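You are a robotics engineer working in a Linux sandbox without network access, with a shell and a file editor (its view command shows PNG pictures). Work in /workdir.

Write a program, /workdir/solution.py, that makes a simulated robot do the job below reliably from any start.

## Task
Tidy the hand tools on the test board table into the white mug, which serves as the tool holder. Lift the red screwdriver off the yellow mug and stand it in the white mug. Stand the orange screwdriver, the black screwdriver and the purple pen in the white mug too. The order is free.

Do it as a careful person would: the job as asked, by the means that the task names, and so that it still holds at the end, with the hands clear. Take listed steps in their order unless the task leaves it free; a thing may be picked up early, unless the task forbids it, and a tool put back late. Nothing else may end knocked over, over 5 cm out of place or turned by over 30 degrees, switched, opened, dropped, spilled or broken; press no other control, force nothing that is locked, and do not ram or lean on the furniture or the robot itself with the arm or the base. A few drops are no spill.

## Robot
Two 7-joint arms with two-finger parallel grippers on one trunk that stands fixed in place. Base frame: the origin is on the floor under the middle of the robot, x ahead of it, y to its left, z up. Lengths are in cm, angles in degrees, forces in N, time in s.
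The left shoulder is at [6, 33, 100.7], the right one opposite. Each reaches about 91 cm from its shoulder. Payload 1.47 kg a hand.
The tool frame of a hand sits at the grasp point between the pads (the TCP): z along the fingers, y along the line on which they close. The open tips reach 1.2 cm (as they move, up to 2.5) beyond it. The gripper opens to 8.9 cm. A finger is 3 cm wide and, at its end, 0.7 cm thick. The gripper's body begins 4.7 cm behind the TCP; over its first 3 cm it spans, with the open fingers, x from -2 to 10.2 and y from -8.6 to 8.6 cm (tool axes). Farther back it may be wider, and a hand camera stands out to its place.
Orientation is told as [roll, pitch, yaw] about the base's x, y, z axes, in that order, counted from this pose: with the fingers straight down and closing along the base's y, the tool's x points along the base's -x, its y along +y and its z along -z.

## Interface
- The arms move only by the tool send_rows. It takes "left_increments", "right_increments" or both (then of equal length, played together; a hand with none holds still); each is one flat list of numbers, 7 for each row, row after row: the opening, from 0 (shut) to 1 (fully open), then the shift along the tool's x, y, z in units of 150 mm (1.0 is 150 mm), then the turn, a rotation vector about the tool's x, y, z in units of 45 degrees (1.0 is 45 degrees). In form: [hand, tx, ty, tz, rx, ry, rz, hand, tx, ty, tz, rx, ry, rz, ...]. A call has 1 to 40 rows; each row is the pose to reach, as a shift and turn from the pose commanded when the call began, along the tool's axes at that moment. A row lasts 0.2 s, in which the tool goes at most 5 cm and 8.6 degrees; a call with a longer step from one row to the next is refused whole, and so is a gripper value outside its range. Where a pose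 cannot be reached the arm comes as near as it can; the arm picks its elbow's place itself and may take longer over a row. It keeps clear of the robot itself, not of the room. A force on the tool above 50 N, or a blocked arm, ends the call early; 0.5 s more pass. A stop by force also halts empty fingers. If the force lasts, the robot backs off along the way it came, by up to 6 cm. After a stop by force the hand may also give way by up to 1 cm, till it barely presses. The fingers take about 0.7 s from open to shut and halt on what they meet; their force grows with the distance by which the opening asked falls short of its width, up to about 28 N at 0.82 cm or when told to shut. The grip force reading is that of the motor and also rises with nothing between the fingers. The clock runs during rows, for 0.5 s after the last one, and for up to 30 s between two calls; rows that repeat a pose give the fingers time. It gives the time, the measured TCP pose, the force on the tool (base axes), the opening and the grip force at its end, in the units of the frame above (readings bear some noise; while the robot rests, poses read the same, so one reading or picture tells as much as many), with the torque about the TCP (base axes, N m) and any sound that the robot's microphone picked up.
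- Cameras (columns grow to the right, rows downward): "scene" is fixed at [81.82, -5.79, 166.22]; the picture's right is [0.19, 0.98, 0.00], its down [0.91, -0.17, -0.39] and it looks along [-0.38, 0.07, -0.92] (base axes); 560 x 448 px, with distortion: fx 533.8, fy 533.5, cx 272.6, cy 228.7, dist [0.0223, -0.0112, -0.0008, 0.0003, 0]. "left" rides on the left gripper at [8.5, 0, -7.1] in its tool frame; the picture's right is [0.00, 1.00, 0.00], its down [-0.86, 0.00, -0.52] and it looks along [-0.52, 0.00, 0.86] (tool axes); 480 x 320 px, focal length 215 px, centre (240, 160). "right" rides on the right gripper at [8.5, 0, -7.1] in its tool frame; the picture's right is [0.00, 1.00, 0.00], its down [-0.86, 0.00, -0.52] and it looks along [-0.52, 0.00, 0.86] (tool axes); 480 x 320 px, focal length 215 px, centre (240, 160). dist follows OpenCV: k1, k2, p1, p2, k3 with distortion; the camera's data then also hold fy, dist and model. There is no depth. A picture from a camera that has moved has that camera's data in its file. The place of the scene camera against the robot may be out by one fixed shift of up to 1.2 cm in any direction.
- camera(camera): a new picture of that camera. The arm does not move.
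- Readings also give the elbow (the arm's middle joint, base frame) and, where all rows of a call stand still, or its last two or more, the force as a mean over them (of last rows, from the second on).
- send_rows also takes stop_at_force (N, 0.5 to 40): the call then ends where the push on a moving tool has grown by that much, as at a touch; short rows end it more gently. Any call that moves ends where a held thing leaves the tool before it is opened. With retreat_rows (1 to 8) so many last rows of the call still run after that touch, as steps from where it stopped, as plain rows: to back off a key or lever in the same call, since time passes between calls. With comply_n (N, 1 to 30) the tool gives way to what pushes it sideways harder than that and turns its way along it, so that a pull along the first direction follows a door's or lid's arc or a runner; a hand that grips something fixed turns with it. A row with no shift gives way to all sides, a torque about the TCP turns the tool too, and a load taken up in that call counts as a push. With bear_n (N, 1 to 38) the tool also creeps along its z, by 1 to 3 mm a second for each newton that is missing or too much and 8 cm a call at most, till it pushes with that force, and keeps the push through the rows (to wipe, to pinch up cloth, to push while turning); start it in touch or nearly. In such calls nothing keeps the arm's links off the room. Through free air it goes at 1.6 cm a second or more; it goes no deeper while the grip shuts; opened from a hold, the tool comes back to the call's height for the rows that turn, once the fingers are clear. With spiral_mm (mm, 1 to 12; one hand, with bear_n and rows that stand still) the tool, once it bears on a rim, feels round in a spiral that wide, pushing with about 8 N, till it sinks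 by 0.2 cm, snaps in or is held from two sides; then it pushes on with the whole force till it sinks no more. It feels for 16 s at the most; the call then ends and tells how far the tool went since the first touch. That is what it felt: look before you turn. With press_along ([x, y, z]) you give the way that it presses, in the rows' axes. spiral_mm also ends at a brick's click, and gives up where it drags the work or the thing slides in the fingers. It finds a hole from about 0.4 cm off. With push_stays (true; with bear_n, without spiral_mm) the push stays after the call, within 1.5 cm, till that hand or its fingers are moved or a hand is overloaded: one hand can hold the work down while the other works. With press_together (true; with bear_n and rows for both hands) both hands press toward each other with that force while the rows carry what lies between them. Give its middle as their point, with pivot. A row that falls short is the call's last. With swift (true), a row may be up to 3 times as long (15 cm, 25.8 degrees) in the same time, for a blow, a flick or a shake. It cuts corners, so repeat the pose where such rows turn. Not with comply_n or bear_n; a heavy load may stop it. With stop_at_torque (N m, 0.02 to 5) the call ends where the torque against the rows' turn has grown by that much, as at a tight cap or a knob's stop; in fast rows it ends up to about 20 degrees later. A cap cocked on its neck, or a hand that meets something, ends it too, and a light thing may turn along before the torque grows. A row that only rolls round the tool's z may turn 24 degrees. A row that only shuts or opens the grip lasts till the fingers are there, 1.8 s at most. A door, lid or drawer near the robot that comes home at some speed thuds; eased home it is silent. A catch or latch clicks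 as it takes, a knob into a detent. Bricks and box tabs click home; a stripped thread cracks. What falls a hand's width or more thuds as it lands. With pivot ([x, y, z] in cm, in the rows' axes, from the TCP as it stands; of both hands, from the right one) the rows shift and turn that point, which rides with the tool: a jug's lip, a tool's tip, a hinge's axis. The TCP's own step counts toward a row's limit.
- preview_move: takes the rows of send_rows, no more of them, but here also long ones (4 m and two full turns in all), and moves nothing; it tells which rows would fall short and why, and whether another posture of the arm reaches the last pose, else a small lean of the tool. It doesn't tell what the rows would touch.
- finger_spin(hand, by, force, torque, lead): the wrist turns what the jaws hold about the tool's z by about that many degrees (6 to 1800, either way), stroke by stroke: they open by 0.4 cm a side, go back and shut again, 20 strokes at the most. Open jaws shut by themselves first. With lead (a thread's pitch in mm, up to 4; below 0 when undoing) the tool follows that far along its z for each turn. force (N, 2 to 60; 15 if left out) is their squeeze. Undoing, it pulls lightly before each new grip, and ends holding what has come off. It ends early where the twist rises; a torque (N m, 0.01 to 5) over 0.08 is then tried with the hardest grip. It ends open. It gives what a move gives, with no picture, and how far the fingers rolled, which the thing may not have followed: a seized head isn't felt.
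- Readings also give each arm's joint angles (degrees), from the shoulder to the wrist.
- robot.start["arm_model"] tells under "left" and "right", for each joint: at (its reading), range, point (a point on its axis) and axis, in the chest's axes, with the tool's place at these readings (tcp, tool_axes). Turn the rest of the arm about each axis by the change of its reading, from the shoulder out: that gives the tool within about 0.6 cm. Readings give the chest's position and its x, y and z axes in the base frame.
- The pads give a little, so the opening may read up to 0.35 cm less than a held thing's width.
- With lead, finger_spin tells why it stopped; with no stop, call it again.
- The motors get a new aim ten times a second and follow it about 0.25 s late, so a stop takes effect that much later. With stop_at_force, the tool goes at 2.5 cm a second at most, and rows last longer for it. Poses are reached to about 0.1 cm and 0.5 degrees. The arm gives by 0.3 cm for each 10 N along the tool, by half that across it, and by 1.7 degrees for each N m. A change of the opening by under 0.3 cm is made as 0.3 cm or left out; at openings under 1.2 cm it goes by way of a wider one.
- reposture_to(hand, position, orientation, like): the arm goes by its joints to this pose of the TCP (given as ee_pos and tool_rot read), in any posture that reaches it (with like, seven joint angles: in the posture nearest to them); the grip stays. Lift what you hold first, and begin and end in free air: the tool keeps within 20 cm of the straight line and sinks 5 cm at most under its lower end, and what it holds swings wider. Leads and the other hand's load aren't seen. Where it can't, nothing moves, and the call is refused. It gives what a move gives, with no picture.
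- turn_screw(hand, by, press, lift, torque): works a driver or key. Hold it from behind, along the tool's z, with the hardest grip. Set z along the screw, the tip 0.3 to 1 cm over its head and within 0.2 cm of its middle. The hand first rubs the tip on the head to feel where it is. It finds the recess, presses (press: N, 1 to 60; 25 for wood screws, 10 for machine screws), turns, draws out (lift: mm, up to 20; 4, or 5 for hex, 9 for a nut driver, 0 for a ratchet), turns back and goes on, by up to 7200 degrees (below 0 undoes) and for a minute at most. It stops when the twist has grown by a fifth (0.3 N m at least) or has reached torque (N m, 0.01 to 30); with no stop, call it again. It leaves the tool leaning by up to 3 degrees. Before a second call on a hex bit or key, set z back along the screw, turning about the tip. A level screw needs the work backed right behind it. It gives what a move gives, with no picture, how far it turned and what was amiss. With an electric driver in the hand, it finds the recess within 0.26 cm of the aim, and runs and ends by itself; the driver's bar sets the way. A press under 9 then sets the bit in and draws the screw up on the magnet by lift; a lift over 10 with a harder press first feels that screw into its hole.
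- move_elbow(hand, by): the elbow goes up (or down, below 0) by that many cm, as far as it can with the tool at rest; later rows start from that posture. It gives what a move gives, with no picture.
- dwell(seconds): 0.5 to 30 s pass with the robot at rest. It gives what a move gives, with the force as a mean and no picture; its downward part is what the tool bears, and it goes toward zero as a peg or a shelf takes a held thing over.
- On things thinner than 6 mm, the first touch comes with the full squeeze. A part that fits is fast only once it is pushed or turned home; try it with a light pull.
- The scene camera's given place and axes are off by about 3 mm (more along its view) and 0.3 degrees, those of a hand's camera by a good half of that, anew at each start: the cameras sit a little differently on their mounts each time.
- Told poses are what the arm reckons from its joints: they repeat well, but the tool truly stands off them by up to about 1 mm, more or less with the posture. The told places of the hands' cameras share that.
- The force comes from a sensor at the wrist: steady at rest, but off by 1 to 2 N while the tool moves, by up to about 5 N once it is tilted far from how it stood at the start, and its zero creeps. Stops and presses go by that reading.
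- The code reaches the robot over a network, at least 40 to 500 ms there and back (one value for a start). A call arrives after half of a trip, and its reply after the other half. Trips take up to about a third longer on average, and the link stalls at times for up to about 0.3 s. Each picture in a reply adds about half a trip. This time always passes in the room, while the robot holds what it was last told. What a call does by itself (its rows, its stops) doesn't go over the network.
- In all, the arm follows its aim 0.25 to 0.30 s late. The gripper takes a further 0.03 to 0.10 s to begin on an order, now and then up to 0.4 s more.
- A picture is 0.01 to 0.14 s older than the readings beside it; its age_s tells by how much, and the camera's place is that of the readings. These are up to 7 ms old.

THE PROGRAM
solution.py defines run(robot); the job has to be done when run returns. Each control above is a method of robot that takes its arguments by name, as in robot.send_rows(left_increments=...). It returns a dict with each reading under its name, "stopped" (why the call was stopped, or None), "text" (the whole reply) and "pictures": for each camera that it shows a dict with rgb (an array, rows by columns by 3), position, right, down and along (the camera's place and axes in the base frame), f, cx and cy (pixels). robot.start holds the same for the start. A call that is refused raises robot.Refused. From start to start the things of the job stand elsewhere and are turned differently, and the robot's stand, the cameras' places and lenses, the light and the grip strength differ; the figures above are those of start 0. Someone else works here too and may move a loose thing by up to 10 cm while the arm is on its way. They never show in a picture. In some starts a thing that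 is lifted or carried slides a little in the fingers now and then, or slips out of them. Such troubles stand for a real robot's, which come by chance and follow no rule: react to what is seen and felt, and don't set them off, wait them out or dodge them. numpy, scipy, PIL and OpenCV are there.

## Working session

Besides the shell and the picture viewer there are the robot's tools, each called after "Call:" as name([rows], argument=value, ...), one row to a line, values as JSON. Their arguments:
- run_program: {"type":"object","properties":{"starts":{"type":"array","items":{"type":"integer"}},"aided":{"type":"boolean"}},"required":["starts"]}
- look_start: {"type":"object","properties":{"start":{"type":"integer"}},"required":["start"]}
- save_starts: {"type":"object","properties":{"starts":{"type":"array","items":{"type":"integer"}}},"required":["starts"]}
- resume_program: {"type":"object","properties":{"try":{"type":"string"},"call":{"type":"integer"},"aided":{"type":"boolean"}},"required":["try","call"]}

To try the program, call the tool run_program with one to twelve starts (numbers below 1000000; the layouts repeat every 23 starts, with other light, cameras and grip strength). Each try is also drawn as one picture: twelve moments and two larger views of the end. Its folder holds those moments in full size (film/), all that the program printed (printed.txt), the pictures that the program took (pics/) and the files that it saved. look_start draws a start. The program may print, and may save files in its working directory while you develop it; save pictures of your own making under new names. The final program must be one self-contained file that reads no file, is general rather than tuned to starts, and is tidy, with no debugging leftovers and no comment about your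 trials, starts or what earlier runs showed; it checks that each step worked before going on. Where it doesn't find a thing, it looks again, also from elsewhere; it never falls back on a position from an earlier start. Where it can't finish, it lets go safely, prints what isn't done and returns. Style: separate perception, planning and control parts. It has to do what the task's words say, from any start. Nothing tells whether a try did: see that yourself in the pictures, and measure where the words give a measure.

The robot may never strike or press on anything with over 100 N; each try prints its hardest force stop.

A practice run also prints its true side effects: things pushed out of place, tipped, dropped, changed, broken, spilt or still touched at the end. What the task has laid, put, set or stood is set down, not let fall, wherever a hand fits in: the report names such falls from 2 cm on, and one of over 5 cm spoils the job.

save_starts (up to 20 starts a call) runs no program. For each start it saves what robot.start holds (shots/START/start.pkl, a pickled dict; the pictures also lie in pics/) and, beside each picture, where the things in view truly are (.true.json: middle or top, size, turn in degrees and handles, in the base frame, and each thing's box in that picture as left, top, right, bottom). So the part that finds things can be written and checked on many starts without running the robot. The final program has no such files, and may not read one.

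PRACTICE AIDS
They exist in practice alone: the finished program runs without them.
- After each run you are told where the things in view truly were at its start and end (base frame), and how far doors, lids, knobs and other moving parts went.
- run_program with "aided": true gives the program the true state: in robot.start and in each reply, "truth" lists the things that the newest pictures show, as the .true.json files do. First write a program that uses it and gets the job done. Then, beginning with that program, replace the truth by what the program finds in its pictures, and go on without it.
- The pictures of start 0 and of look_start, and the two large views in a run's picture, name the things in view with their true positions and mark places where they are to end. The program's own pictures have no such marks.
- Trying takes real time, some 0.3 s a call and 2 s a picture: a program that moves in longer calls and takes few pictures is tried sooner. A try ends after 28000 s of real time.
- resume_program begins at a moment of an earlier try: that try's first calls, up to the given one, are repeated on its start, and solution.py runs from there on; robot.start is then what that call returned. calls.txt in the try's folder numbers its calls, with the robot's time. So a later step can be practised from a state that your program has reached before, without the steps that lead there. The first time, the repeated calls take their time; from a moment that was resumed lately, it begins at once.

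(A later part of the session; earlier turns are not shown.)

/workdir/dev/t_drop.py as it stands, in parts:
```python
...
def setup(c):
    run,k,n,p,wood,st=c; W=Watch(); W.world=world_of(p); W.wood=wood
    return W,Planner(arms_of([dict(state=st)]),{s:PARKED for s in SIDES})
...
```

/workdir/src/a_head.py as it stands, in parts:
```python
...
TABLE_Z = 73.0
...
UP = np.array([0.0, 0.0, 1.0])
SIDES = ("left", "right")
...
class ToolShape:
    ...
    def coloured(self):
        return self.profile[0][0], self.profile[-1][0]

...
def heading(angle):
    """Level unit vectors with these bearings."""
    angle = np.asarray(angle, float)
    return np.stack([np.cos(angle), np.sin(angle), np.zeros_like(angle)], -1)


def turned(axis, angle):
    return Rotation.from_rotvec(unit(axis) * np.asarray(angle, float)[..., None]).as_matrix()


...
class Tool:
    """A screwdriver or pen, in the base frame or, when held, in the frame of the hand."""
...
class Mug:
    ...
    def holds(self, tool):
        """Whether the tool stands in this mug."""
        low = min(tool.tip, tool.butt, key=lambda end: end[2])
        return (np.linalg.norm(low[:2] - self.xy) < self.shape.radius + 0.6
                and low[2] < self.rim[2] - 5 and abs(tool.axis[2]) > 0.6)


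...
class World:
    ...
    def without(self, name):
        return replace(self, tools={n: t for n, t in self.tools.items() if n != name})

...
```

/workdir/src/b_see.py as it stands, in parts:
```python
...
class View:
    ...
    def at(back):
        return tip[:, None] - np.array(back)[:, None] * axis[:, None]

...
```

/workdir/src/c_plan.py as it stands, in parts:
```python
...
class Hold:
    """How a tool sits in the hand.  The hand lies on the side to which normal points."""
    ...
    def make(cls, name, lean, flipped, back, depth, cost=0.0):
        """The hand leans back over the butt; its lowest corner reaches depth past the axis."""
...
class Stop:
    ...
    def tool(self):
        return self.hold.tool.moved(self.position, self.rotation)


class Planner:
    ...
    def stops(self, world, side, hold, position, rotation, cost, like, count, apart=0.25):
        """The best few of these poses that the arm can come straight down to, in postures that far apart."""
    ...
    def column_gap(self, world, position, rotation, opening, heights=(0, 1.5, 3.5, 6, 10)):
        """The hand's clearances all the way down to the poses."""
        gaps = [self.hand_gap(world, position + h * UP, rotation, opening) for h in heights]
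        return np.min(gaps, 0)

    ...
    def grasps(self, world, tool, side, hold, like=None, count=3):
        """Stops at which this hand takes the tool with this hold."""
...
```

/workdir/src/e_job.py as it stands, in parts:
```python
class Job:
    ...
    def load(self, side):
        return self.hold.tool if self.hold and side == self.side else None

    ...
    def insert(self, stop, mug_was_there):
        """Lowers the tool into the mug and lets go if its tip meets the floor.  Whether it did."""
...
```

View /workdir/v/a.png

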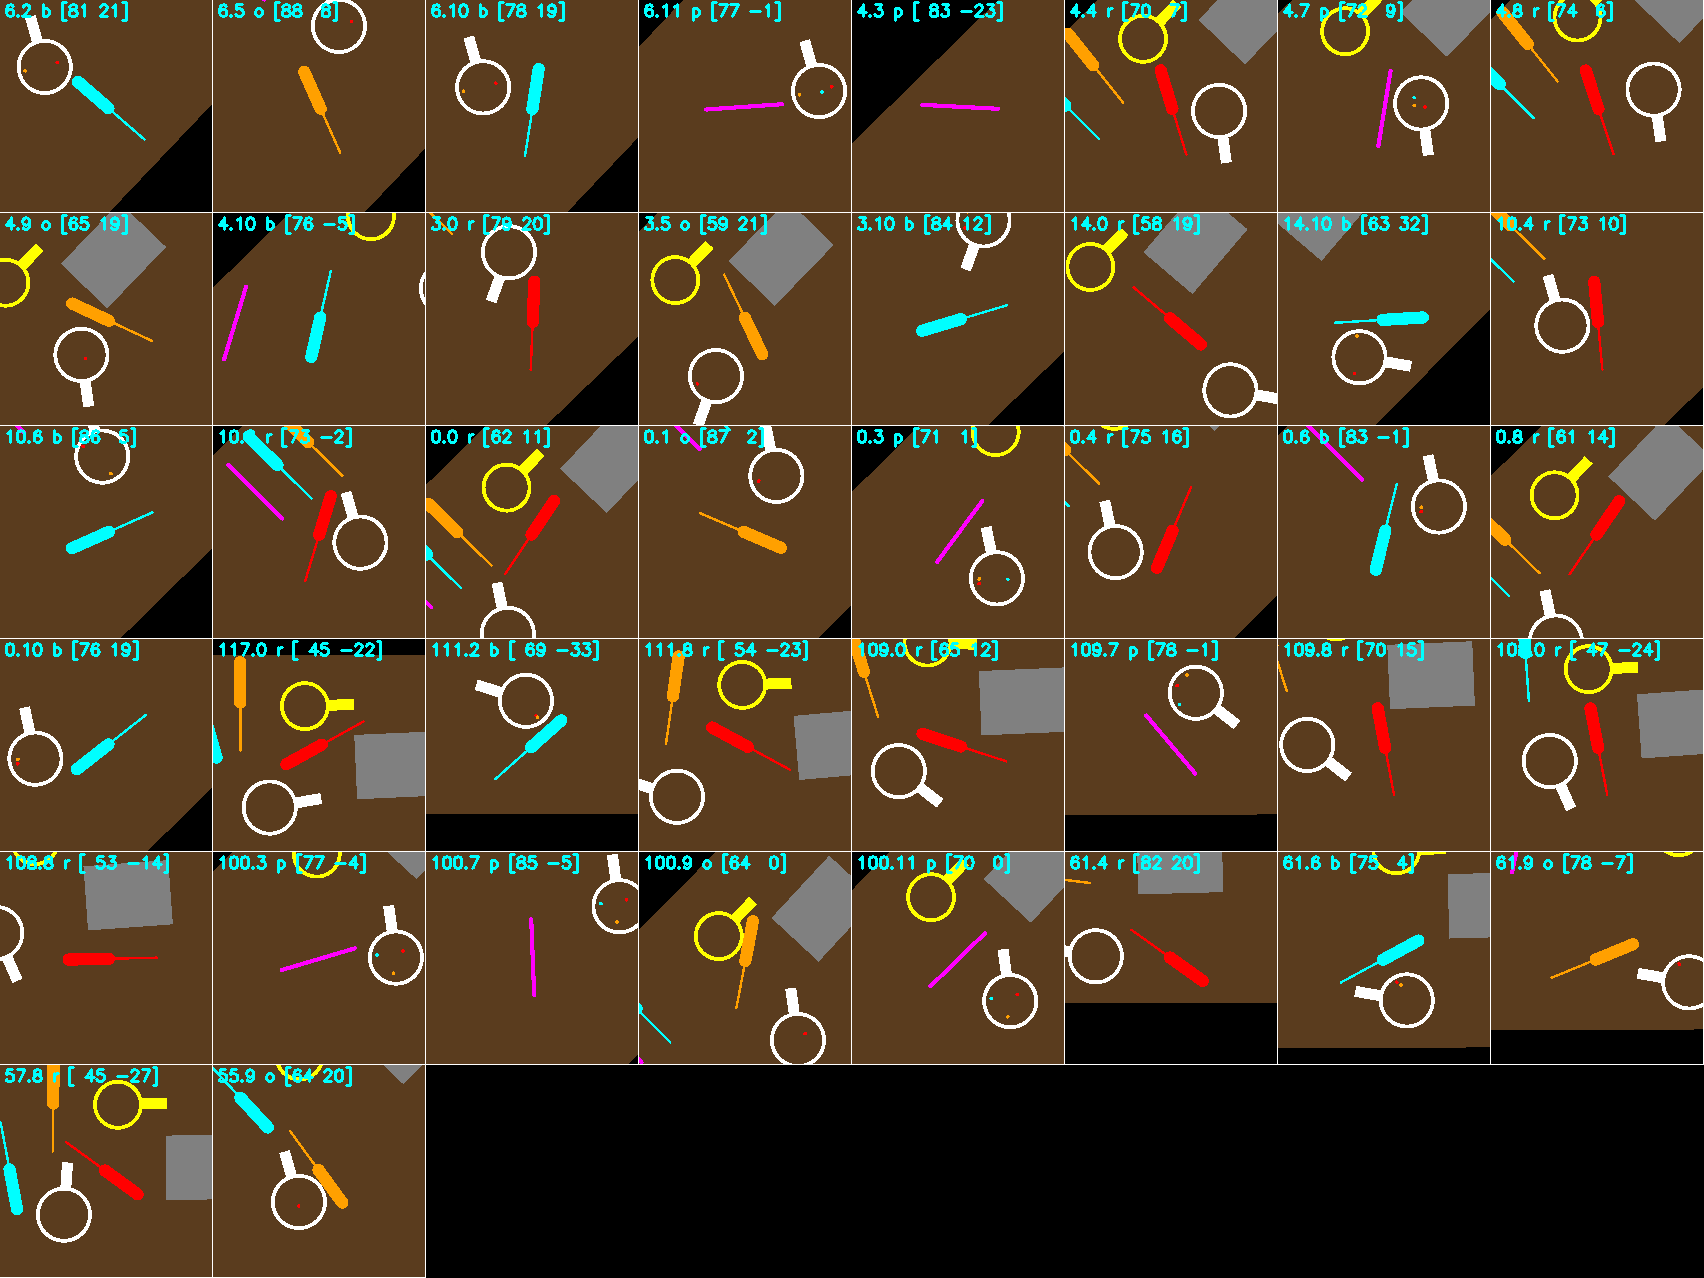

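```bash
cd /workdir/dev; cat > /tmp/a.py <<'E'
import sys; sys.path.insert(0,'/workdir/dev')
from t_drop import *
class TH(Hold):
    pass
def twisted(h,ang):
    n=h.normal; back=(h.tool.tip-(0,0,1.5))@h.tool.axis; g=h.tool.at(back); ax=turned(n,ang)@h.tool.axis
    H=type('H',(Hold,),dict(normal=n,opening=(h.width+2.6*abs(np.sin(ang)))/np.cos(ang)+1.3-.3*(ang!=0)))
    return H(Tool(h.tool.name,g+back*ax,ax),h.cost+2*abs(ang))
def f(c):
    W,P=setup(c); w=W.world; t=w.tools[c[2]]; sh=t.shape; out=[]
    base=P.holds(t,True); backs=[(sh.length-1.2-.9*sh.radius,0)]+list(sh.other_grips)
    more=[Hold.make(t.name,np.radians(l),fl,b,sh.radius-.1,3) for l,fl in((-55,True),(-30,True),(-30,False),(30,True)) for b,_ in backs]
    for H,angs in((more,(0,)),(base,(-20,20)),(base,(-40,40)),(base,(-55,55))):
        out.append(sum(bool(P.grasps(w,t,s,twisted(h,np.radians(a)),count=1)) for s in SIDES for h in H for a in angs))
    # closed fingertips beside the tool
    back,sd,lean,bear=np.array(list(product((1.5,4,9,11,13.5),(-1,1),np.radians((0,20,35,50,60)),np.radians(range(0,360,30))))).T
    pt=t.at(back)+(sd*(np.where(back>sh.coloured[0],sh.radius,sh.thin)+1.6))[:,None]*np.cross(UP,t.axis); pt[:,2]=TABLE_Z+.2
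    h=Hold.make(t.name,0,False,0,0); z=np.sin(lean)[:,None]*heading(bear)-np.cos(lean)[:,None]*UP; y=heading(bear-np.pi/2)*-1; y=np.cross(UP,heading(bear))*-1; x=np.cross(y,z)
    x,y=np.where(x[:,2:]<-1e-6,-x,x),np.where(x[:,2:]<-1e-6,-y,y); R=np.stack([x,y,z],-1); pos=pt-2.5*z+1.5*x*(lean>0)[:,None]
    firm,loose=P.column_gap(w.without(t.name),pos,R,0.); ok=np.minimum(firm,loose+.3)>0
    hh=type('H',(Hold,),dict(opening=0.))(Tool(t.name,np.array([0,0,2.]),np.array([0,0,1.])))
    n=sum(len(P.stops(w,s,hh,pos[ok],R[ok],np.zeros(ok.sum()),None,50,0)) for s in SIDES) if ok.any() else 0
    return f'{c[0][9:]}.{c[1]}',out,n
if __name__=='__main__':
    C=pickle.load(open('/tmp/drops.pkl','rb')); F=[tuple(l.split()[:2]) for l in open('/tmp/drop0.txt') if 'FAIL' in l]; C=[c for c in C if (c[0],str(c[1])) in F]
    with Pool(2) as P: R=P.map(f,C)
    print('; '.join(f'{a} {b} {c}' for a,b,c in R))
    A=np.array([r[1]+[r[2]] for r in R])>0; print(A.sum(0),np.cumsum(A,1).astype(bool).sum(0),len(A))
E
export OMP_NUM_THREADS=1; time python /tmp/a.py
```

```text
6.2 [0, 0, 0, 0] 10; 6.5 [0, 0, 0, 0] 14; 6.10 [0, 0, 2, 5] 13; 6.11 [0, 4, 6, 13] 100; 4.3 [0, 12, 19, 22] 50; 4.4 [0, 0, 0, 1] 38; 4.7 [0, 0, 0, 0] 25; 4.8 [0, 5, 9, 6] 56; 4.9 [2, 3, 1, 0] 35; 4.10 [8, 16, 17, 14] 100; 3.0 [0, 0, 3, 1] 14; 3.5 [0, 0, 2, 0] 15; 3.10 [0, 0, 0, 0] 10; 14.0 [0, 0, 1, 10] 68; 14.10 [0, 1, 4, 2] 50; 10.4 [0, 0, 0, 0] 35; 10.6 [0, 0, 0, 0] 14; 10.8 [0, 0, 1, 4] 95; 0.0 [0, 1, 1, 1] 73; 0.1 [0, 0, 1, 0] 50; 0.3 [0, 2, 8, 18] 100; 0.4 [0, 0, 0, 3] 5; 0.6 [0, 0, 4, 2] 68; 0.8 [0, 1, 1, 1] 35; 0.10 [0, 8, 4, 3] 16; 117.0 [0, 0, 1, 0] 25; 111.2 [0, 0, 1, 0] 50; 111.8 [1, 2, 7, 7] 50; 109.0 [0, 0, 0, 0] 68; 109.7 [1, 1, 2, 0] 68; 109.8 [0, 0, 0, 0] 12; 108.0 [0, 1, 0, 0] 25; 108.8 [0, 0, 5, 3] 100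; 100.3 [0, 3, 7, 8] 50; 100.7 [0, 1, 2, 2] 50; 100.9 [0, 1, 1, 0] 47; 100.11 [0, 3, 4, 3] 50; 61.4 [0, 0, 0, 0] 11; 61.6 [0, 0, 0, 6] 100; 61.9 [0, 2, 21, 30] 89; 57.8 [1, 0, 0, 1] 31; 55.9 [0, 0, 0, 5] 50
[ 5 18 27 25 42] [ 5 19 29 33 42] 42
real	0m36.915s
user	1m2.828s
sys	0m0.289s
```

```bash
cd /workdir/dev; python build.py a_head b_see c_plan d_hands e_job; wc -l ../src/*.py ../solution.py; ls; cat build.py
```

```text
   346 ../src/a_head.py
   460 ../src/b_see.py
   459 ../src/c_plan.py
    72 ../src/d_hands.py
   302 ../src/e_job.py
  1639 ../solution.py
  3278 total
base.py
build.py
col.py
common.py
data.py
inject.py
kin0.py
logsheet.py
ov.py
rect.py
rp.py
spy.py
t_bare.py
t_drop.py
t_fail.py
t_fail2.py
t_false.py
t_held.py
t_logs.py
t_maps.py
t_mask.py
t_moved.py
t_panel.py
t_pen.py
t_plan.py
t_see.py
t_show.py
t_stat.py
t_there.py
top.py
tr.sh
tw.py
x_aided.py
x_press.py
import sys
parts=sys.argv[1:] or ['a_head','b_see','c_plan','d_control']
import os
txt=''.join(open(f'/workdir/src/{p}.py' if os.path.exists(f'/workdir/src/{p}.py') else f'/workdir/dev/{p}.py').read() for p in parts)
open('/workdir/solution.py','w').write(txt)
```

```bash
cd /workdir; cat src/a_head.py src/e_job.py
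```

```text
"""Stand three screwdrivers and a pen in the white mug.

Each tool is taken near its butt with the hand leaning back, turned upright, lowered till its
tip meets the mug's floor and let go.  The file has four parts: the shapes of things,
perception, planning and control.  Lengths are in cm, angles in radians unless named otherwise.
"""
from copy import copy
from dataclasses import dataclass, field, replace
from itertools import product

import cv2
import numpy as np
from scipy import ndimage, optimize
from scipy.spatial.transform import Rotation

# =====================================================================================
# Shapes of things
# =====================================================================================

TABLE_Z = 73.0
TABLE_DEPTH = 49.3                      # from the front edge to the foot of the test board
PANEL_SIZE = (13.6, 10.3, 27.2)
UP = np.array([0.0, 0.0, 1.0])
SIDES = ("left", "right")


@dataclass(frozen=True)
class ToolShape:
    """Places along a tool are counted back from its tip."""
    length: float
    radius: float                       # of the handle or barrel
    profile: tuple                      # places and radii along the coloured part
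    metal: tuple                        # places on the bare metal
    other_grips: tuple                  # places to take it when the butt is hemmed in, and their costs
    cap: tuple = ()                     # places on a black end cap
    thin: float = 0.18                  # radius of the metal

    @property
    def coloured(self):
        return self.profile[0][0], self.profile[-1][0]

    @property
    def middle(self):
        return sum(self.coloured) / 2


@dataclass(frozen=True)
class MugShape:
    radius: float
    height: float
    wall: float = 0.45
    floor: float = 0.6
    handle: float = 3.9                 # how far the handle stands out


SCREWDRIVER = ToolShape(15.0, 0.9, ((6.75, 0.75), (7.7, 0.6), (8.6, 0.88), (14.2, 0.88), (15.0, 0.5)),
                        metal=(0.6, 1.6, 2.6, 3.6, 4.6, 5.8),
                        other_grips=((10.5, 0.5), (9.0, 0.5), (4.2, 4.0), (2.5, 5.0)))
PEN = ToolShape(14.2, 0.37, ((1.3, 0.37), (12.9, 0.37)), metal=(0.7, 0.95), cap=(13.55, 13.9),
                other_grips=((10.0, 0.5), (7.0, 0.5), (4.0, 0.5)))
TOOLS = {"red": SCREWDRIVER, "orange": SCREWDRIVER, "black": SCREWDRIVER, "purple": PEN}
MUGS = {"white": MugShape(4.4, 11.0), "yellow": MugShape(3.9, 9.2)}


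def unit(v):
    v = np.asarray(v, float)
    return v / np.maximum(np.linalg.norm(v, axis=-1, keepdims=True), 1e-9)


def heading(angle):
    """Level unit vectors with these bearings."""
    angle = np.asarray(angle, float)
    return np.stack([np.cos(angle), np.sin(angle), np.zeros_like(angle)], -1)


def turned(axis, angle):
    return Rotation.from_rotvec(unit(axis) * np.asarray(angle, float)[..., None]).as_matrix()


def segment_distance(points, a, b):
    along = np.clip((points - a) @ (b - a) / ((b - a) @ (b - a)), 0, 1)
    return np.linalg.norm(points - a - along[..., None] * (b - a), axis=-1)


@dataclass
class Tool:
    """A screwdriver or pen, in the base frame or, when held, in the frame of the hand."""
    name: str
    tip: np.ndarray
    axis: np.ndarray                    # from the butt to the tip

    @property
    def shape(self):
        return TOOLS[self.name]

    @property
    def butt(self):
        return self.at(self.shape.length)

    def at(self, back):
        return self.tip - np.asarray(back, float)[..., None] * self.axis

    def moved(self, position, rotation):
        return Tool(self.name, rotation @ self.tip + position, rotation @ self.axis)

    def seen_from(self, position, rotation):
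        return Tool(self.name, rotation.T @ (self.tip - position), rotation.T @ self.axis)

    def spheres(self):
        shape = self.shape
        back = np.linspace(shape.thin, shape.length - shape.radius, 12)
        return np.c_[self.at(back), np.where(back > shape.coloured[0], shape.radius, shape.thin)]

    def distance(self, points):
        shape = self.shape
        thick = self.at(shape.coloured[0] + shape.radius), self.at(shape.length - shape.radius)
        return np.minimum(segment_distance(points, *thick) - shape.radius,
                          segment_distance(points, self.tip, thick[0]) - shape.thin)

    def offset(self, other):
        """The larger of the distances between the ends of two poses."""
        return max(np.linalg.norm(self.tip - other.tip), np.linalg.norm(self.butt - other.butt))


@dataclass
class Mug:
    name: str
    xy: np.ndarray
    handle: float = None                # bearing of the handle, if it was seen

    @property
    def shape(self):
        return MUGS[self.name]

    @property
    def rim(self):
        return np.array([*self.xy, TABLE_Z + self.shape.height])

    @property
    def floor(self):
        return np.array([*self.xy, TABLE_Z + self.shape.floor])

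    def distance(self, points):
        shape = self.shape
        flat = points[..., :2] - self.xy
        out = np.hypot(flat[..., 0], flat[..., 1])
        above = points[..., 2] - self.rim[2]
        half = shape.wall / 2
        wall = np.hypot(out - shape.radius + half, np.maximum(above + half, 0)) - half
        ahead, aside = out, 0.0
        if self.handle is not None:
            way = heading(self.handle)[:2]
            ahead, aside = flat @ way, np.maximum(np.abs(flat @ (-way[1], way[0])) - 0.8, 0)
        beyond = np.maximum(np.abs(ahead - shape.radius - shape.handle / 2) - shape.handle / 2, 0)
        return np.minimum(wall, np.sqrt(beyond ** 2 + aside ** 2 + np.maximum(above + 1.0, 0) ** 2))

    def leaning(self, name, bearing):
        """A tool at rest in this mug, its tip at the far wall and its butt over the rim."""
        out, inner = heading(bearing), self.shape.radius - self.shape.wall
        tip = self.floor - (inner - 0.7) * out
        return Tool(name, tip, unit(tip - self.rim - (inner - 1.15 * TOOLS[name].radius) * out))

    def holds(self, tool):
        """Whether the tool stands in this mug."""
        low = min(tool.tip, tool.butt, key=lambda end: end[2])
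        return (np.linalg.norm(low[:2] - self.xy) < self.shape.radius + 0.6
                and low[2] < self.rim[2] - 5 and abs(tool.axis[2]) > 0.6)


@dataclass
class Panel:
    """The door entry panel, a tall box on the table."""
    xy: np.ndarray
    yaw: float

    def distance(self, points):
        local = (points - (*self.xy, TABLE_Z + PANEL_SIZE[2] / 2)) @ turned(UP, self.yaw)
        out = np.abs(local) - np.array(PANEL_SIZE) / 2
        return np.linalg.norm(np.maximum(out, 0), axis=-1) + np.minimum(out.max(-1), 0)


@dataclass
class Table:
    inward: np.ndarray                  # level unit vector from the front edge to the test board
    front: float

    def depth(self, points):
        """How far behind the front edge the points lie."""
        return points @ self.inward - self.front


@dataclass
class World:
    table: Table = None
    panel: Panel = None
    mugs: dict = field(default_factory=dict)
    tools: dict = field(default_factory=dict)

    def without(self, name):
        return replace(self, tools={n: t for n, t in self.tools.items() if n != name})

    def stands(self, name):
        return name in self.tools and self.mugs["white"].holds(self.tools[name])


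# =====================================================================================
# Shape of the robot
# =====================================================================================

FULL_OPENING = 8.9
PAD_REACH, PAD_HALF = 2.5, 1.5          # end and half width of a nearly shut pad in the tool frame
CAMERA_PLACE = np.array([8.5, 0.0, -7.1])
JOINT_LOW = np.radians([-130, -60, -130, 35, -150, -55, -166])
JOINT_HIGH = np.radians([130, 100, 130, 165, 150, 135, 166])
JOINT_EASY = np.radians([0, 5, 0, 95, 0, 60, 0])


class Arm:
    """Kinematics of one arm, for many postures at once."""

    def __init__(self, model, chest, chest_axes):
        frame = np.array(chest_axes, float).T
        self.rest = np.radians(model["at"])
        self.points = np.array(model["point"]) @ frame.T + chest
        self.axes = unit(np.array(model["axis"]) @ frame.T)
        self.tcp = frame @ model["tcp"] + chest
        self.tool = Rotation.from_matrix(frame @ np.array(model["tool_axes"]).T).as_matrix()
        self.skew = np.array([np.cross(np.eye(3), axis) for axis in self.axes])
        self.shoulder = self.points[1]
        self.spin = np.sign(self.axes[0, 2])            # the arms count their turns mirrored

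    def forward(self, q):
        """TCP places and rotations, and the points and axes of the joints."""
        change = np.atleast_2d(q) - self.rest
        sin, cos = np.sin(change)[..., None, None], np.cos(change)[..., None, None]
        steps = np.eye(3) + sin * self.skew + (1 - cos) * (self.skew @ self.skew)
        links = np.diff(np.vstack([self.points, self.tcp]), axis=0)
        points, axes = np.empty((2, len(change), 7, 3))
        place, rotation = self.points[0], np.eye(3)
        for j in range(7):
            points[:, j] = place
            rotation = rotation @ steps[:, j]
            axes[:, j] = rotation @ self.axes[j]
            place = place + rotation @ links[j]
        return place, rotation @ self.tool, points, axes

    def pose(self, q):
        position, rotation, _, _ = self.forward(q)
        return position[0], rotation[0]

    def solve(self, position, rotation, q, rounds=28, slack=None):
        """Postures near q that reach the poses, and which of them do.

        With slack, the joints move as the arm's own controller moves them, unchecked, and may
        end that far past their limits.
        """
        q = np.array(np.atleast_2d(q), float)
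        position = np.broadcast_to(position, (len(q), 3))
        rotation = np.broadcast_to(rotation, (len(q), 3, 3))
        todo = np.arange(len(q))
        for _ in range(rounds):
            place, now, points, axes = self.forward(q[todo])
            twist = Rotation.from_matrix(rotation[todo] @ now.transpose(0, 2, 1)).as_rotvec()
            error = np.c_[(position[todo] - place) / 30, twist]
            far = np.abs(error).max(1) > 1.5e-3
            todo, error = todo[far], error[far, :, None]
            if not len(todo):
                break
            jacobian = np.concatenate([np.cross(axes, place[:, None] - points) / 30, axes], 2)[far]
            if slack is None:
                push = (jacobian @ error)[..., 0]
                jacobian[((q[todo] <= JOINT_LOW) & (push < 0)) | ((q[todo] >= JOINT_HIGH) & (push > 0))] = 0
            square = jacobian.transpose(0, 2, 1) @ jacobian + 2e-3 * np.eye(6)
            step = (jacobian @ np.linalg.solve(square, error))[..., 0]
            q[todo] += step / np.maximum(1, np.abs(step).max(1, keepdims=True) / 0.35)
            if slack is None:
                q[todo] = np.clip(q[todo], JOINT_LOW, JOINT_HIGH)
        reached = np.ones(len(q), bool)
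        reached[todo] = False
        if slack is not None:
            reached &= ((q > JOINT_LOW - slack) & (q < JOINT_HIGH + slack)).all(1)
        return q, reached

    def postures(self, position, rotation, like=None):
        """Several postures for each pose: the poses' indices and the postures."""
        wrist = position - 24.7 * rotation[:, :, 2] - self.shoulder
        near = np.flatnonzero(np.linalg.norm(wrist, axis=1) < 72)
        if not len(near):
            return near, np.empty((0, 7))
        bearing = np.arctan2(wrist[near, 1], wrist[near, 0])
        upright = np.arctan2(rotation[near, 1, 0] + rotation[near, 0, 1], rotation[near, 0, 0] - rotation[near, 1, 1])
        roll = (bearing - upright + np.pi) % (2 * np.pi) - np.pi
        seeds = [] if like is None else [np.tile(like, (len(near), 1))]
        for swivel, wrist_turn in ((0, 0), (0.8, 0.8), (-0.8, -0.8), (0.8, -0.8), (-0.8, 0.8)):
            seed = np.tile(JOINT_EASY, (len(near), 1))
            seed[:, 0], seed[:, 2], seed[:, 4] = bearing + swivel, -swivel, wrist_turn
            seed[:, 6] = (roll - wrist_turn * 0.6 + np.pi) % (2 * np.pi) - np.pi
            seed[:, ::2] *= self.spin
            seeds.append(seed)
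        index = np.tile(near, len(seeds))
        q, reached = self.solve(position[index], rotation[index], np.clip(np.vstack(seeds), JOINT_LOW, JOINT_HIGH))
        return index[reached], q[reached]

    def follow(self, q, shift, steps=4):
        """Postures along a straight shift of the tool, and for which starts it can be made."""
        position, rotation, _, _ = self.forward(q)
        track, fine = [np.atleast_2d(q)], np.ones(len(position), bool)
        for k in range(1, steps + 1):
            q, reached = self.solve(position + shift * k / steps, rotation, track[-1], 7, np.radians(4))
            track.append(q)
            fine &= reached
        return np.stack(track, 1), fine

    def links(self, q):
        """Spheres (x, y, z, radius) that cover the arm from the wrist to the upper arm."""
        _, _, points, axes = self.forward(q)
        shoulder, top, elbow, wrist = (points[:, j] for j in (1, 2, 3, 4))
        back = axes[:, 4] * np.sign(np.sum(axes[:, 4] * (elbow - wrist), 1, keepdims=True))
        parts = [(wrist + 2.5 * axes[:, 5], 5.3), (wrist - 2.5 * axes[:, 5], 5.3)]
        parts += [(wrist + k * back, r) for k, r in ((7, 5.2), (14, 5.5), (21, 6), (28, 7))]
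        parts += [(elbow, 10), (top, 7.5), (0.65 * top + 0.35 * shoulder, 7), (0.3 * top + 0.7 * shoulder, 8)]
        return np.stack([np.c_[centre, np.full(len(centre), radius)] for centre, radius in parts], 1)


def pad_spheres(opening):
    rows = ((2.15, 0.36), (1.1, 0.6), (0.1, 0.6), (-0.8, 0.6))
    return np.array([(x * (PAD_HALF - r), side * (opening / 2 + r), z, r)
                     for (z, r), x, side in product(rows, (-1, 0, 1), (-1, 1))])


def palm_spheres(opening):
    """The fingers' linkage, the gripper's body, its camera and the last link."""
    bulge = 4.0 - 0.18 * max(opening - 2.7, 0)
    mirrored = [(0, opening / 2 + 1.0, -1.9, 1.2), (0, opening / 2 + 0.62 * bulge, -3.3, 1.1),
                (0, opening / 2 + bulge, -4.6, 1.1), (0, opening / 2 + 0.75 * bulge, -6.6, 1.2),
                (0.8, 3.3, -6.4, 2.0), (-0.8, 3.3, -6.4, 2.0), (0, 2.2, -10, 3.4), (0, 1.3, -14, 3.8),
                (-4, 0.6, -9.3, 2.1), (-4, 0.6, -10.8, 2.1)]
    middle = [(0, 0, -7.2, 2.9), (0, 0, -17.5, 4.8), (0, 0, -21, 4.8), (0, 0, -25, 5.5),
              (5, 0, -11, 1.0), (6.8, 0, -9.7, 1.0), (9, 0, -8, 2.0)]
    return np.array(mirrored + [(x, -y, z, r) for x, y, z, r in mirrored] + middle)


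def placed(spheres, position, rotation):
    """Spheres of the tool frame, brought to each of the poses."""
    centres = position[:, None] + spheres[:, :3] @ rotation.transpose(0, 2, 1)
    return np.concatenate([centres, np.broadcast_to(spheres[:, 3:], (*centres.shape[:2], 1))], 2)


class Job:
    """Does the job one tool at a time and checks each step."""

    TRIES = 8                           # for each tool
    SCENE_SLACK = 2.5                   # how far the scene camera's places may be out

    def __init__(self, robot):
        start = robot.start
        self.first_pictures = start["pictures"]
        self.hands = Hands(robot)
        self.arms = {side: Arm(start["arm_model"][side], np.array(start["chest position"]), start["chest axes"])
                     for side in SIDES}
        self.planner = Planner(self.arms, self.hands.joints)
        self.watch = Watch()
        self.world = self.watch.world
        self.side = self.hold = None    # the hand that has a tool, and how

    # ---- moving

    def load(self, side):
        return self.hold.tool if self.hold and side == self.side else None

    def holding(self):
        """Whether a tool is still in the hand; one that has slipped out is given up."""
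        if self.hold and self.hands.width(self.side) < 0.12:
            self.hold = None
        return self.hold is not None

    def lift(self, side):
        """Takes the hand straight up to the level of travel."""
        hand = self.planner.loaded_hand(side, self.hands.joints[side], self.load(side))
        short = -self.planner.headroom(self.world, hand)[0]
        return short < 0.5 or self.hands.shift(side, (short + 0.5) * UP, step=1.5)

    def follow(self, side, goal):
        """Takes an arm along a clear route, in pieces short enough for it to keep to that."""
        load = self.load(side)
        if travel(self.hands.joints[side], goal) < 0.03:
            return True
        route = self.lift(side) and self.planner.route(self.world, side, goal, load)
        for corner in route or []:
            here = self.hands.joints[side]
            pieces = int(np.abs((corner - here) * (1, 1, 1, 1, 0.8, 0.8, 0.6)).max() / 0.6) + 1
            for piece in np.linspace(here, corner, 3 * pieces + 1)[1:].reshape(pieces, 3, 7):
                moved = self.hands.swing(side, piece[-1], [self.arms[side].pose(q) for q in piece])
                if not moved or (load and not self.holding()):
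                    return False
        return bool(route)

    def park(self, side):
        return travel(self.hands.joints[side], PARKED) < 0.3 or self.follow(side, PARKED)

    def go(self, side, goal):
        """Takes an arm to a posture, with the other arm out of the way."""
        self.park(SIDES[side == "left"])
        return self.follow(side, goal)

    def lower(self, stop, height, step=0.5, guard=TOUCH):
        """Moves gently to a height over the stop.  False if the hand touched something."""
        return self.hands.line(stop.side, stop.position + height * UP, stop.rotation, step=step, guard=guard)

    def touch_down(self, stop, beyond):
        """Feels down to the stop or a little beyond.  Whether it touched, and the hand's offset from the stop."""
        free = self.lower(stop, 4.0) and self.lower(stop, 1.0, 0.4) and self.lower(stop, -beyond, 0.15)
        return not free, self.hands.pose(stop.side)[0] - stop.position

    # ---- looking

    def view(self, picture):
        covers = []
        for side in SIDES:
            position, rotation = self.hands.pose(side)
            width, load = self.hands.width(side), self.load(side)
            hand = np.vstack([pad_spheres(width), palm_spheres(width)] + ([load.spheres()] if load else []))
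            covers += [placed(hand, position[None], rotation[None])[0],
                       self.arms[side].links(self.hands.joints[side])[0]]
        return View(picture, np.vstack(covers))

    def look(self, camera, tools=TOOLS):
        """Takes a picture and names the mugs and those of the tools that it shows."""
        view = self.view(self.hands.picture(camera))
        loose = [name for name in tools if not self.hold or name != self.hold.tool.name]
        if camera != "scene":
            return self.watch.update(view, loose)
        self.world.panel = follow_panel(view, self.world.panel)
        return self.watch.update(view, loose, self.SCENE_SLACK)

    def aim(self, target, eyes, then=None):
        """Points a hand's camera at the target from a new direction.  That camera, or None."""
        found = self.planner.viewpoint(self.world, target, eyes, then)
        if found is None or not self.go(*found):
            return None
        position, rotation = self.hands.pose(found[0])
        eyes.append(position + rotation @ CAMERA_PLACE)
        return found[0]

    def inspect(self, target, eyes, then=None):
        camera = self.aim(target, eyes, then)
        return self.look(camera) if camera else set()

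    def seek(self, name, near):
        """Looks for a thing round a place, then all over the table.  Whether it was seen."""
        eyes = []
        if any(name in self.inspect(near, eyes) or name in self.look("scene") for _ in range(3)):
            return True
        self.world.tools.pop(name, None)
        for side in SIDES:
            self.park(side)
        return name in self.look("scene") or any(name in self.inspect(place, [])
                                                 for place in self.planner.lookouts(self.world, near))

    def survey(self):
        """Finds the table and what is on it.  Whether the job can begin."""
        views = {camera: self.view(picture) for camera, picture in self.first_pictures.items()}
        for side in SIDES:
            self.lift(side)
            self.hands.jaws(side, 3.0)
        more = []
        for place in self.planner.lookouts(self.world, None):
            if self.watch.furnish([*views.values(), *more]):
                break
            self.world.panel = None
            cameras = [self.aim(place, []), "scene"]
            more += [self.view(self.hands.picture(camera)) for camera in cameras if camera]
        else:
            self.watch.furnish([*views.values(), *more])
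        if self.world.panel is None:
            return False
        self.watch.update(views["scene"], TOOLS)
        middle = self.planner.lookouts(self.world, np.array([60.0, 0, TABLE_Z]))[0]
        for name in [*MUGS, *TOOLS]:
            if name not in self.world.mugs and name not in self.world.tools:
                self.seek(name, middle)
        return "white" in self.world.mugs

    # ---- handling

    def approach(self, grasp):
        """Comes over the tool and corrects the grasp by what the hand's camera shows.  That grasp, or None."""
        name, side = grasp.tool.name, grasp.side
        self.hands.jaws(side, grasp.hold.opening)
        if not self.go(side, grasp.above):
            self.planner.shunned.append(grasp)
            return None
        for height in (grasp.rise, 5.0):
            if height < grasp.rise and not self.lower(grasp, height):
                self.planner.shunned.append(grasp)
                return None
            if name not in self.look(side):
                self.planner.shunned.append(grasp)
                self.seek(name, grasp.tool.at(8.0))
                return None
            if not (grasp := self.planner.refit(self.world, grasp)):
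                return None
        return grasp

    def pick(self, grasp):
        """Takes the tool and lifts it.  Whether it is in the hand."""
        tool, side = grasp.tool, grasp.side
        over_table = self.planner.fingertips(grasp.position, grasp.rotation) - TABLE_Z
        touched, offset = self.touch_down(grasp, over_table + 0.4 if over_table < 1.2 else 0.0)
        if offset[2] < 1.5:
            if touched:
                self.hands.shift(side, 0.08 * UP)
            self.hands.jaws(side, 0.0)
            if abs(self.hands.width(side) - grasp.hold.width) < 0.4:
                self.side, self.hold = side, Hold.of(tool, *self.hands.pose(side))
                del self.world.tools[tool.name]
                self.lift(side)
                return self.holding()
            self.hands.jaws(side, grasp.hold.opening)
        self.planner.shunned.append(grasp)
        self.lift(side)
        return False

    def let_go(self, resting):
        """Opens the hand and draws it up, leaving the tool to rest about like that."""
        self.hands.jaws(self.side, self.hold.opening - 0.3)
        self.hold = None
        self.world.tools[resting.name] = resting
        self.hands.shift(self.side, 4 * UP, step=0.6)
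        self.lift(self.side)

    def insert(self, stop, mug_was_there):
        """Lowers the tool into the mug and lets go if its tip meets the floor.  Whether it did."""
        mug = self.world.mugs["white"]
        planned = mug.xy
        if not (self.go(stop.side, stop.above) and self.lower(stop, 6.0)):
            return False
        seen = "white" in self.look("scene", tools=()) or mug_stayed(self.view(self.hands.picture(stop.side)), mug)
        if np.linalg.norm(mug.xy - planned) > 1.2:
            return False
        touched, offset = self.touch_down(stop, 1.5)
        lowest = -1.5 if seen or mug_was_there else -mug.shape.floor / 2        # else the tip may be on the table
        if not (self.holding() and touched and lowest < offset[2] < 1.7 and np.linalg.norm(offset[:2]) < 1):
            return False
        self.let_go(mug.leaning(stop.tool.name, np.arctan2(-stop.tool.axis[1], -stop.tool.axis[0])))
        return True

    def stand(self, stop):
        """Stands the held tool in the white mug, looking at that first.  Whether it did."""
        mug, eyes = self.world.mugs["white"], []
        for attempt in range(4):
            before = mug.xy
            seen = "white" in self.inspect(mug.rim, eyes, stop)
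            if not self.holding():
                break
            if not seen:
                self.look("scene")
                continue
            stops = self.planner.stands(self.world, self.side, self.hold, stop.above, 1)
            if not stops:
                break
            stop = stops[0]
            if self.insert(stop, attempt > 0 and np.linalg.norm(mug.xy - before) < 1):
                return True
            self.planner.shunned.append(stop)
            self.lift(stop.side)
            if not self.holding():
                break
        return False

    def lay_down(self, stop):
        """Lays the held tool on the table, letting go only where that is felt.  Whether it did."""
        if self.go(stop.side, stop.above):
            touched, offset = self.touch_down(stop, 0.8)
            if touched and 0.8 < offset[2] < 6:         # a tool that droops in the fingers turns level again
                self.lower(stop, 0.0, 0.2, guard=PRESS)
                offset = self.hands.pose(stop.side)[0] - stop.position
            if self.holding() and touched and offset[2] < 1.8:
                self.let_go(stop.tool)
                return True
        self.planner.shunned.append(stop)
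        self.lift(stop.side)
        return False

    def set_aside(self, grasp):
        """Frees the hand: lays the tool where it is easy to take, else on any free spot, else back."""
        planner = self.planner
        for spots in (planner.good_spots, planner.good_spots, planner.spots, planner.spots):
            if not self.holding():
                return
            offer = spots(self.world, self.hold.tool.name, self.watch.bare())
            if stop := planner.lay_down(self.world, self.side, self.hold, self.hands.joints[self.side], offer):
                self.lay_down(stop)
        if self.holding():
            self.go(self.side, grasp.above)
        if self.holding():
            position, _ = self.hands.pose(self.side)
            if not self.hands.shift(self.side, (TABLE_Z - position[2]) * UP, step=0.4, guard=TOUCH):
                self.let_go(self.hold.tool.moved(*self.hands.pose(self.side)))

    def fetch(self, name):
        """One go at bringing a tool into the mug, or to a place from which it can be."""
        self.look("scene")
        plan = self.planner.errand(self.world, name, self.watch.bare())
        if plan is None:
            self.seek(name, self.world.tools[name].at(8.0))
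            return
        grasp, stop = plan
        if not (grasp := self.approach(grasp)):
            return
        if self.pick(grasp):
            if self.world.mugs["white"].holds(stop.tool):
                self.stand(stop)
            else:
                self.lay_down(stop)
            self.set_aside(grasp)
        below = np.array([*self.hands.pose(grasp.side)[0][:2], TABLE_Z])
        self.seek(name, self.world.mugs["white"].rim if self.world.stands(name) else below)

    def run(self):
        """Does the job and names the tools that do not stand in the white mug."""
        if not self.survey():
            return list(TOOLS)
        tries = dict.fromkeys(TOOLS, 0)

        def todo():
            names = [name for name in TOOLS if name in self.world.tools and not self.world.stands(name)]
            return sorted((name for name in names if tries[name] < self.TRIES), key=lambda name: tries[name] // 3)

        while True:
            if not todo() or self.hold:
                for side in SIDES:
                    self.park(side)
                self.look("scene")
                if not todo() or self.hold:
                    break
            name = todo()[0]
            tries[name] += 1
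            self.fetch(name)
        return [name for name in TOOLS if not self.world.stands(name)]


def run(robot):
    left_over = Job(robot).run()
    if left_over:
        print("Not done: not seen standing in the white mug:", ", ".join(left_over))
    else:
        print("Done: all four tools stand in the white mug.")
```

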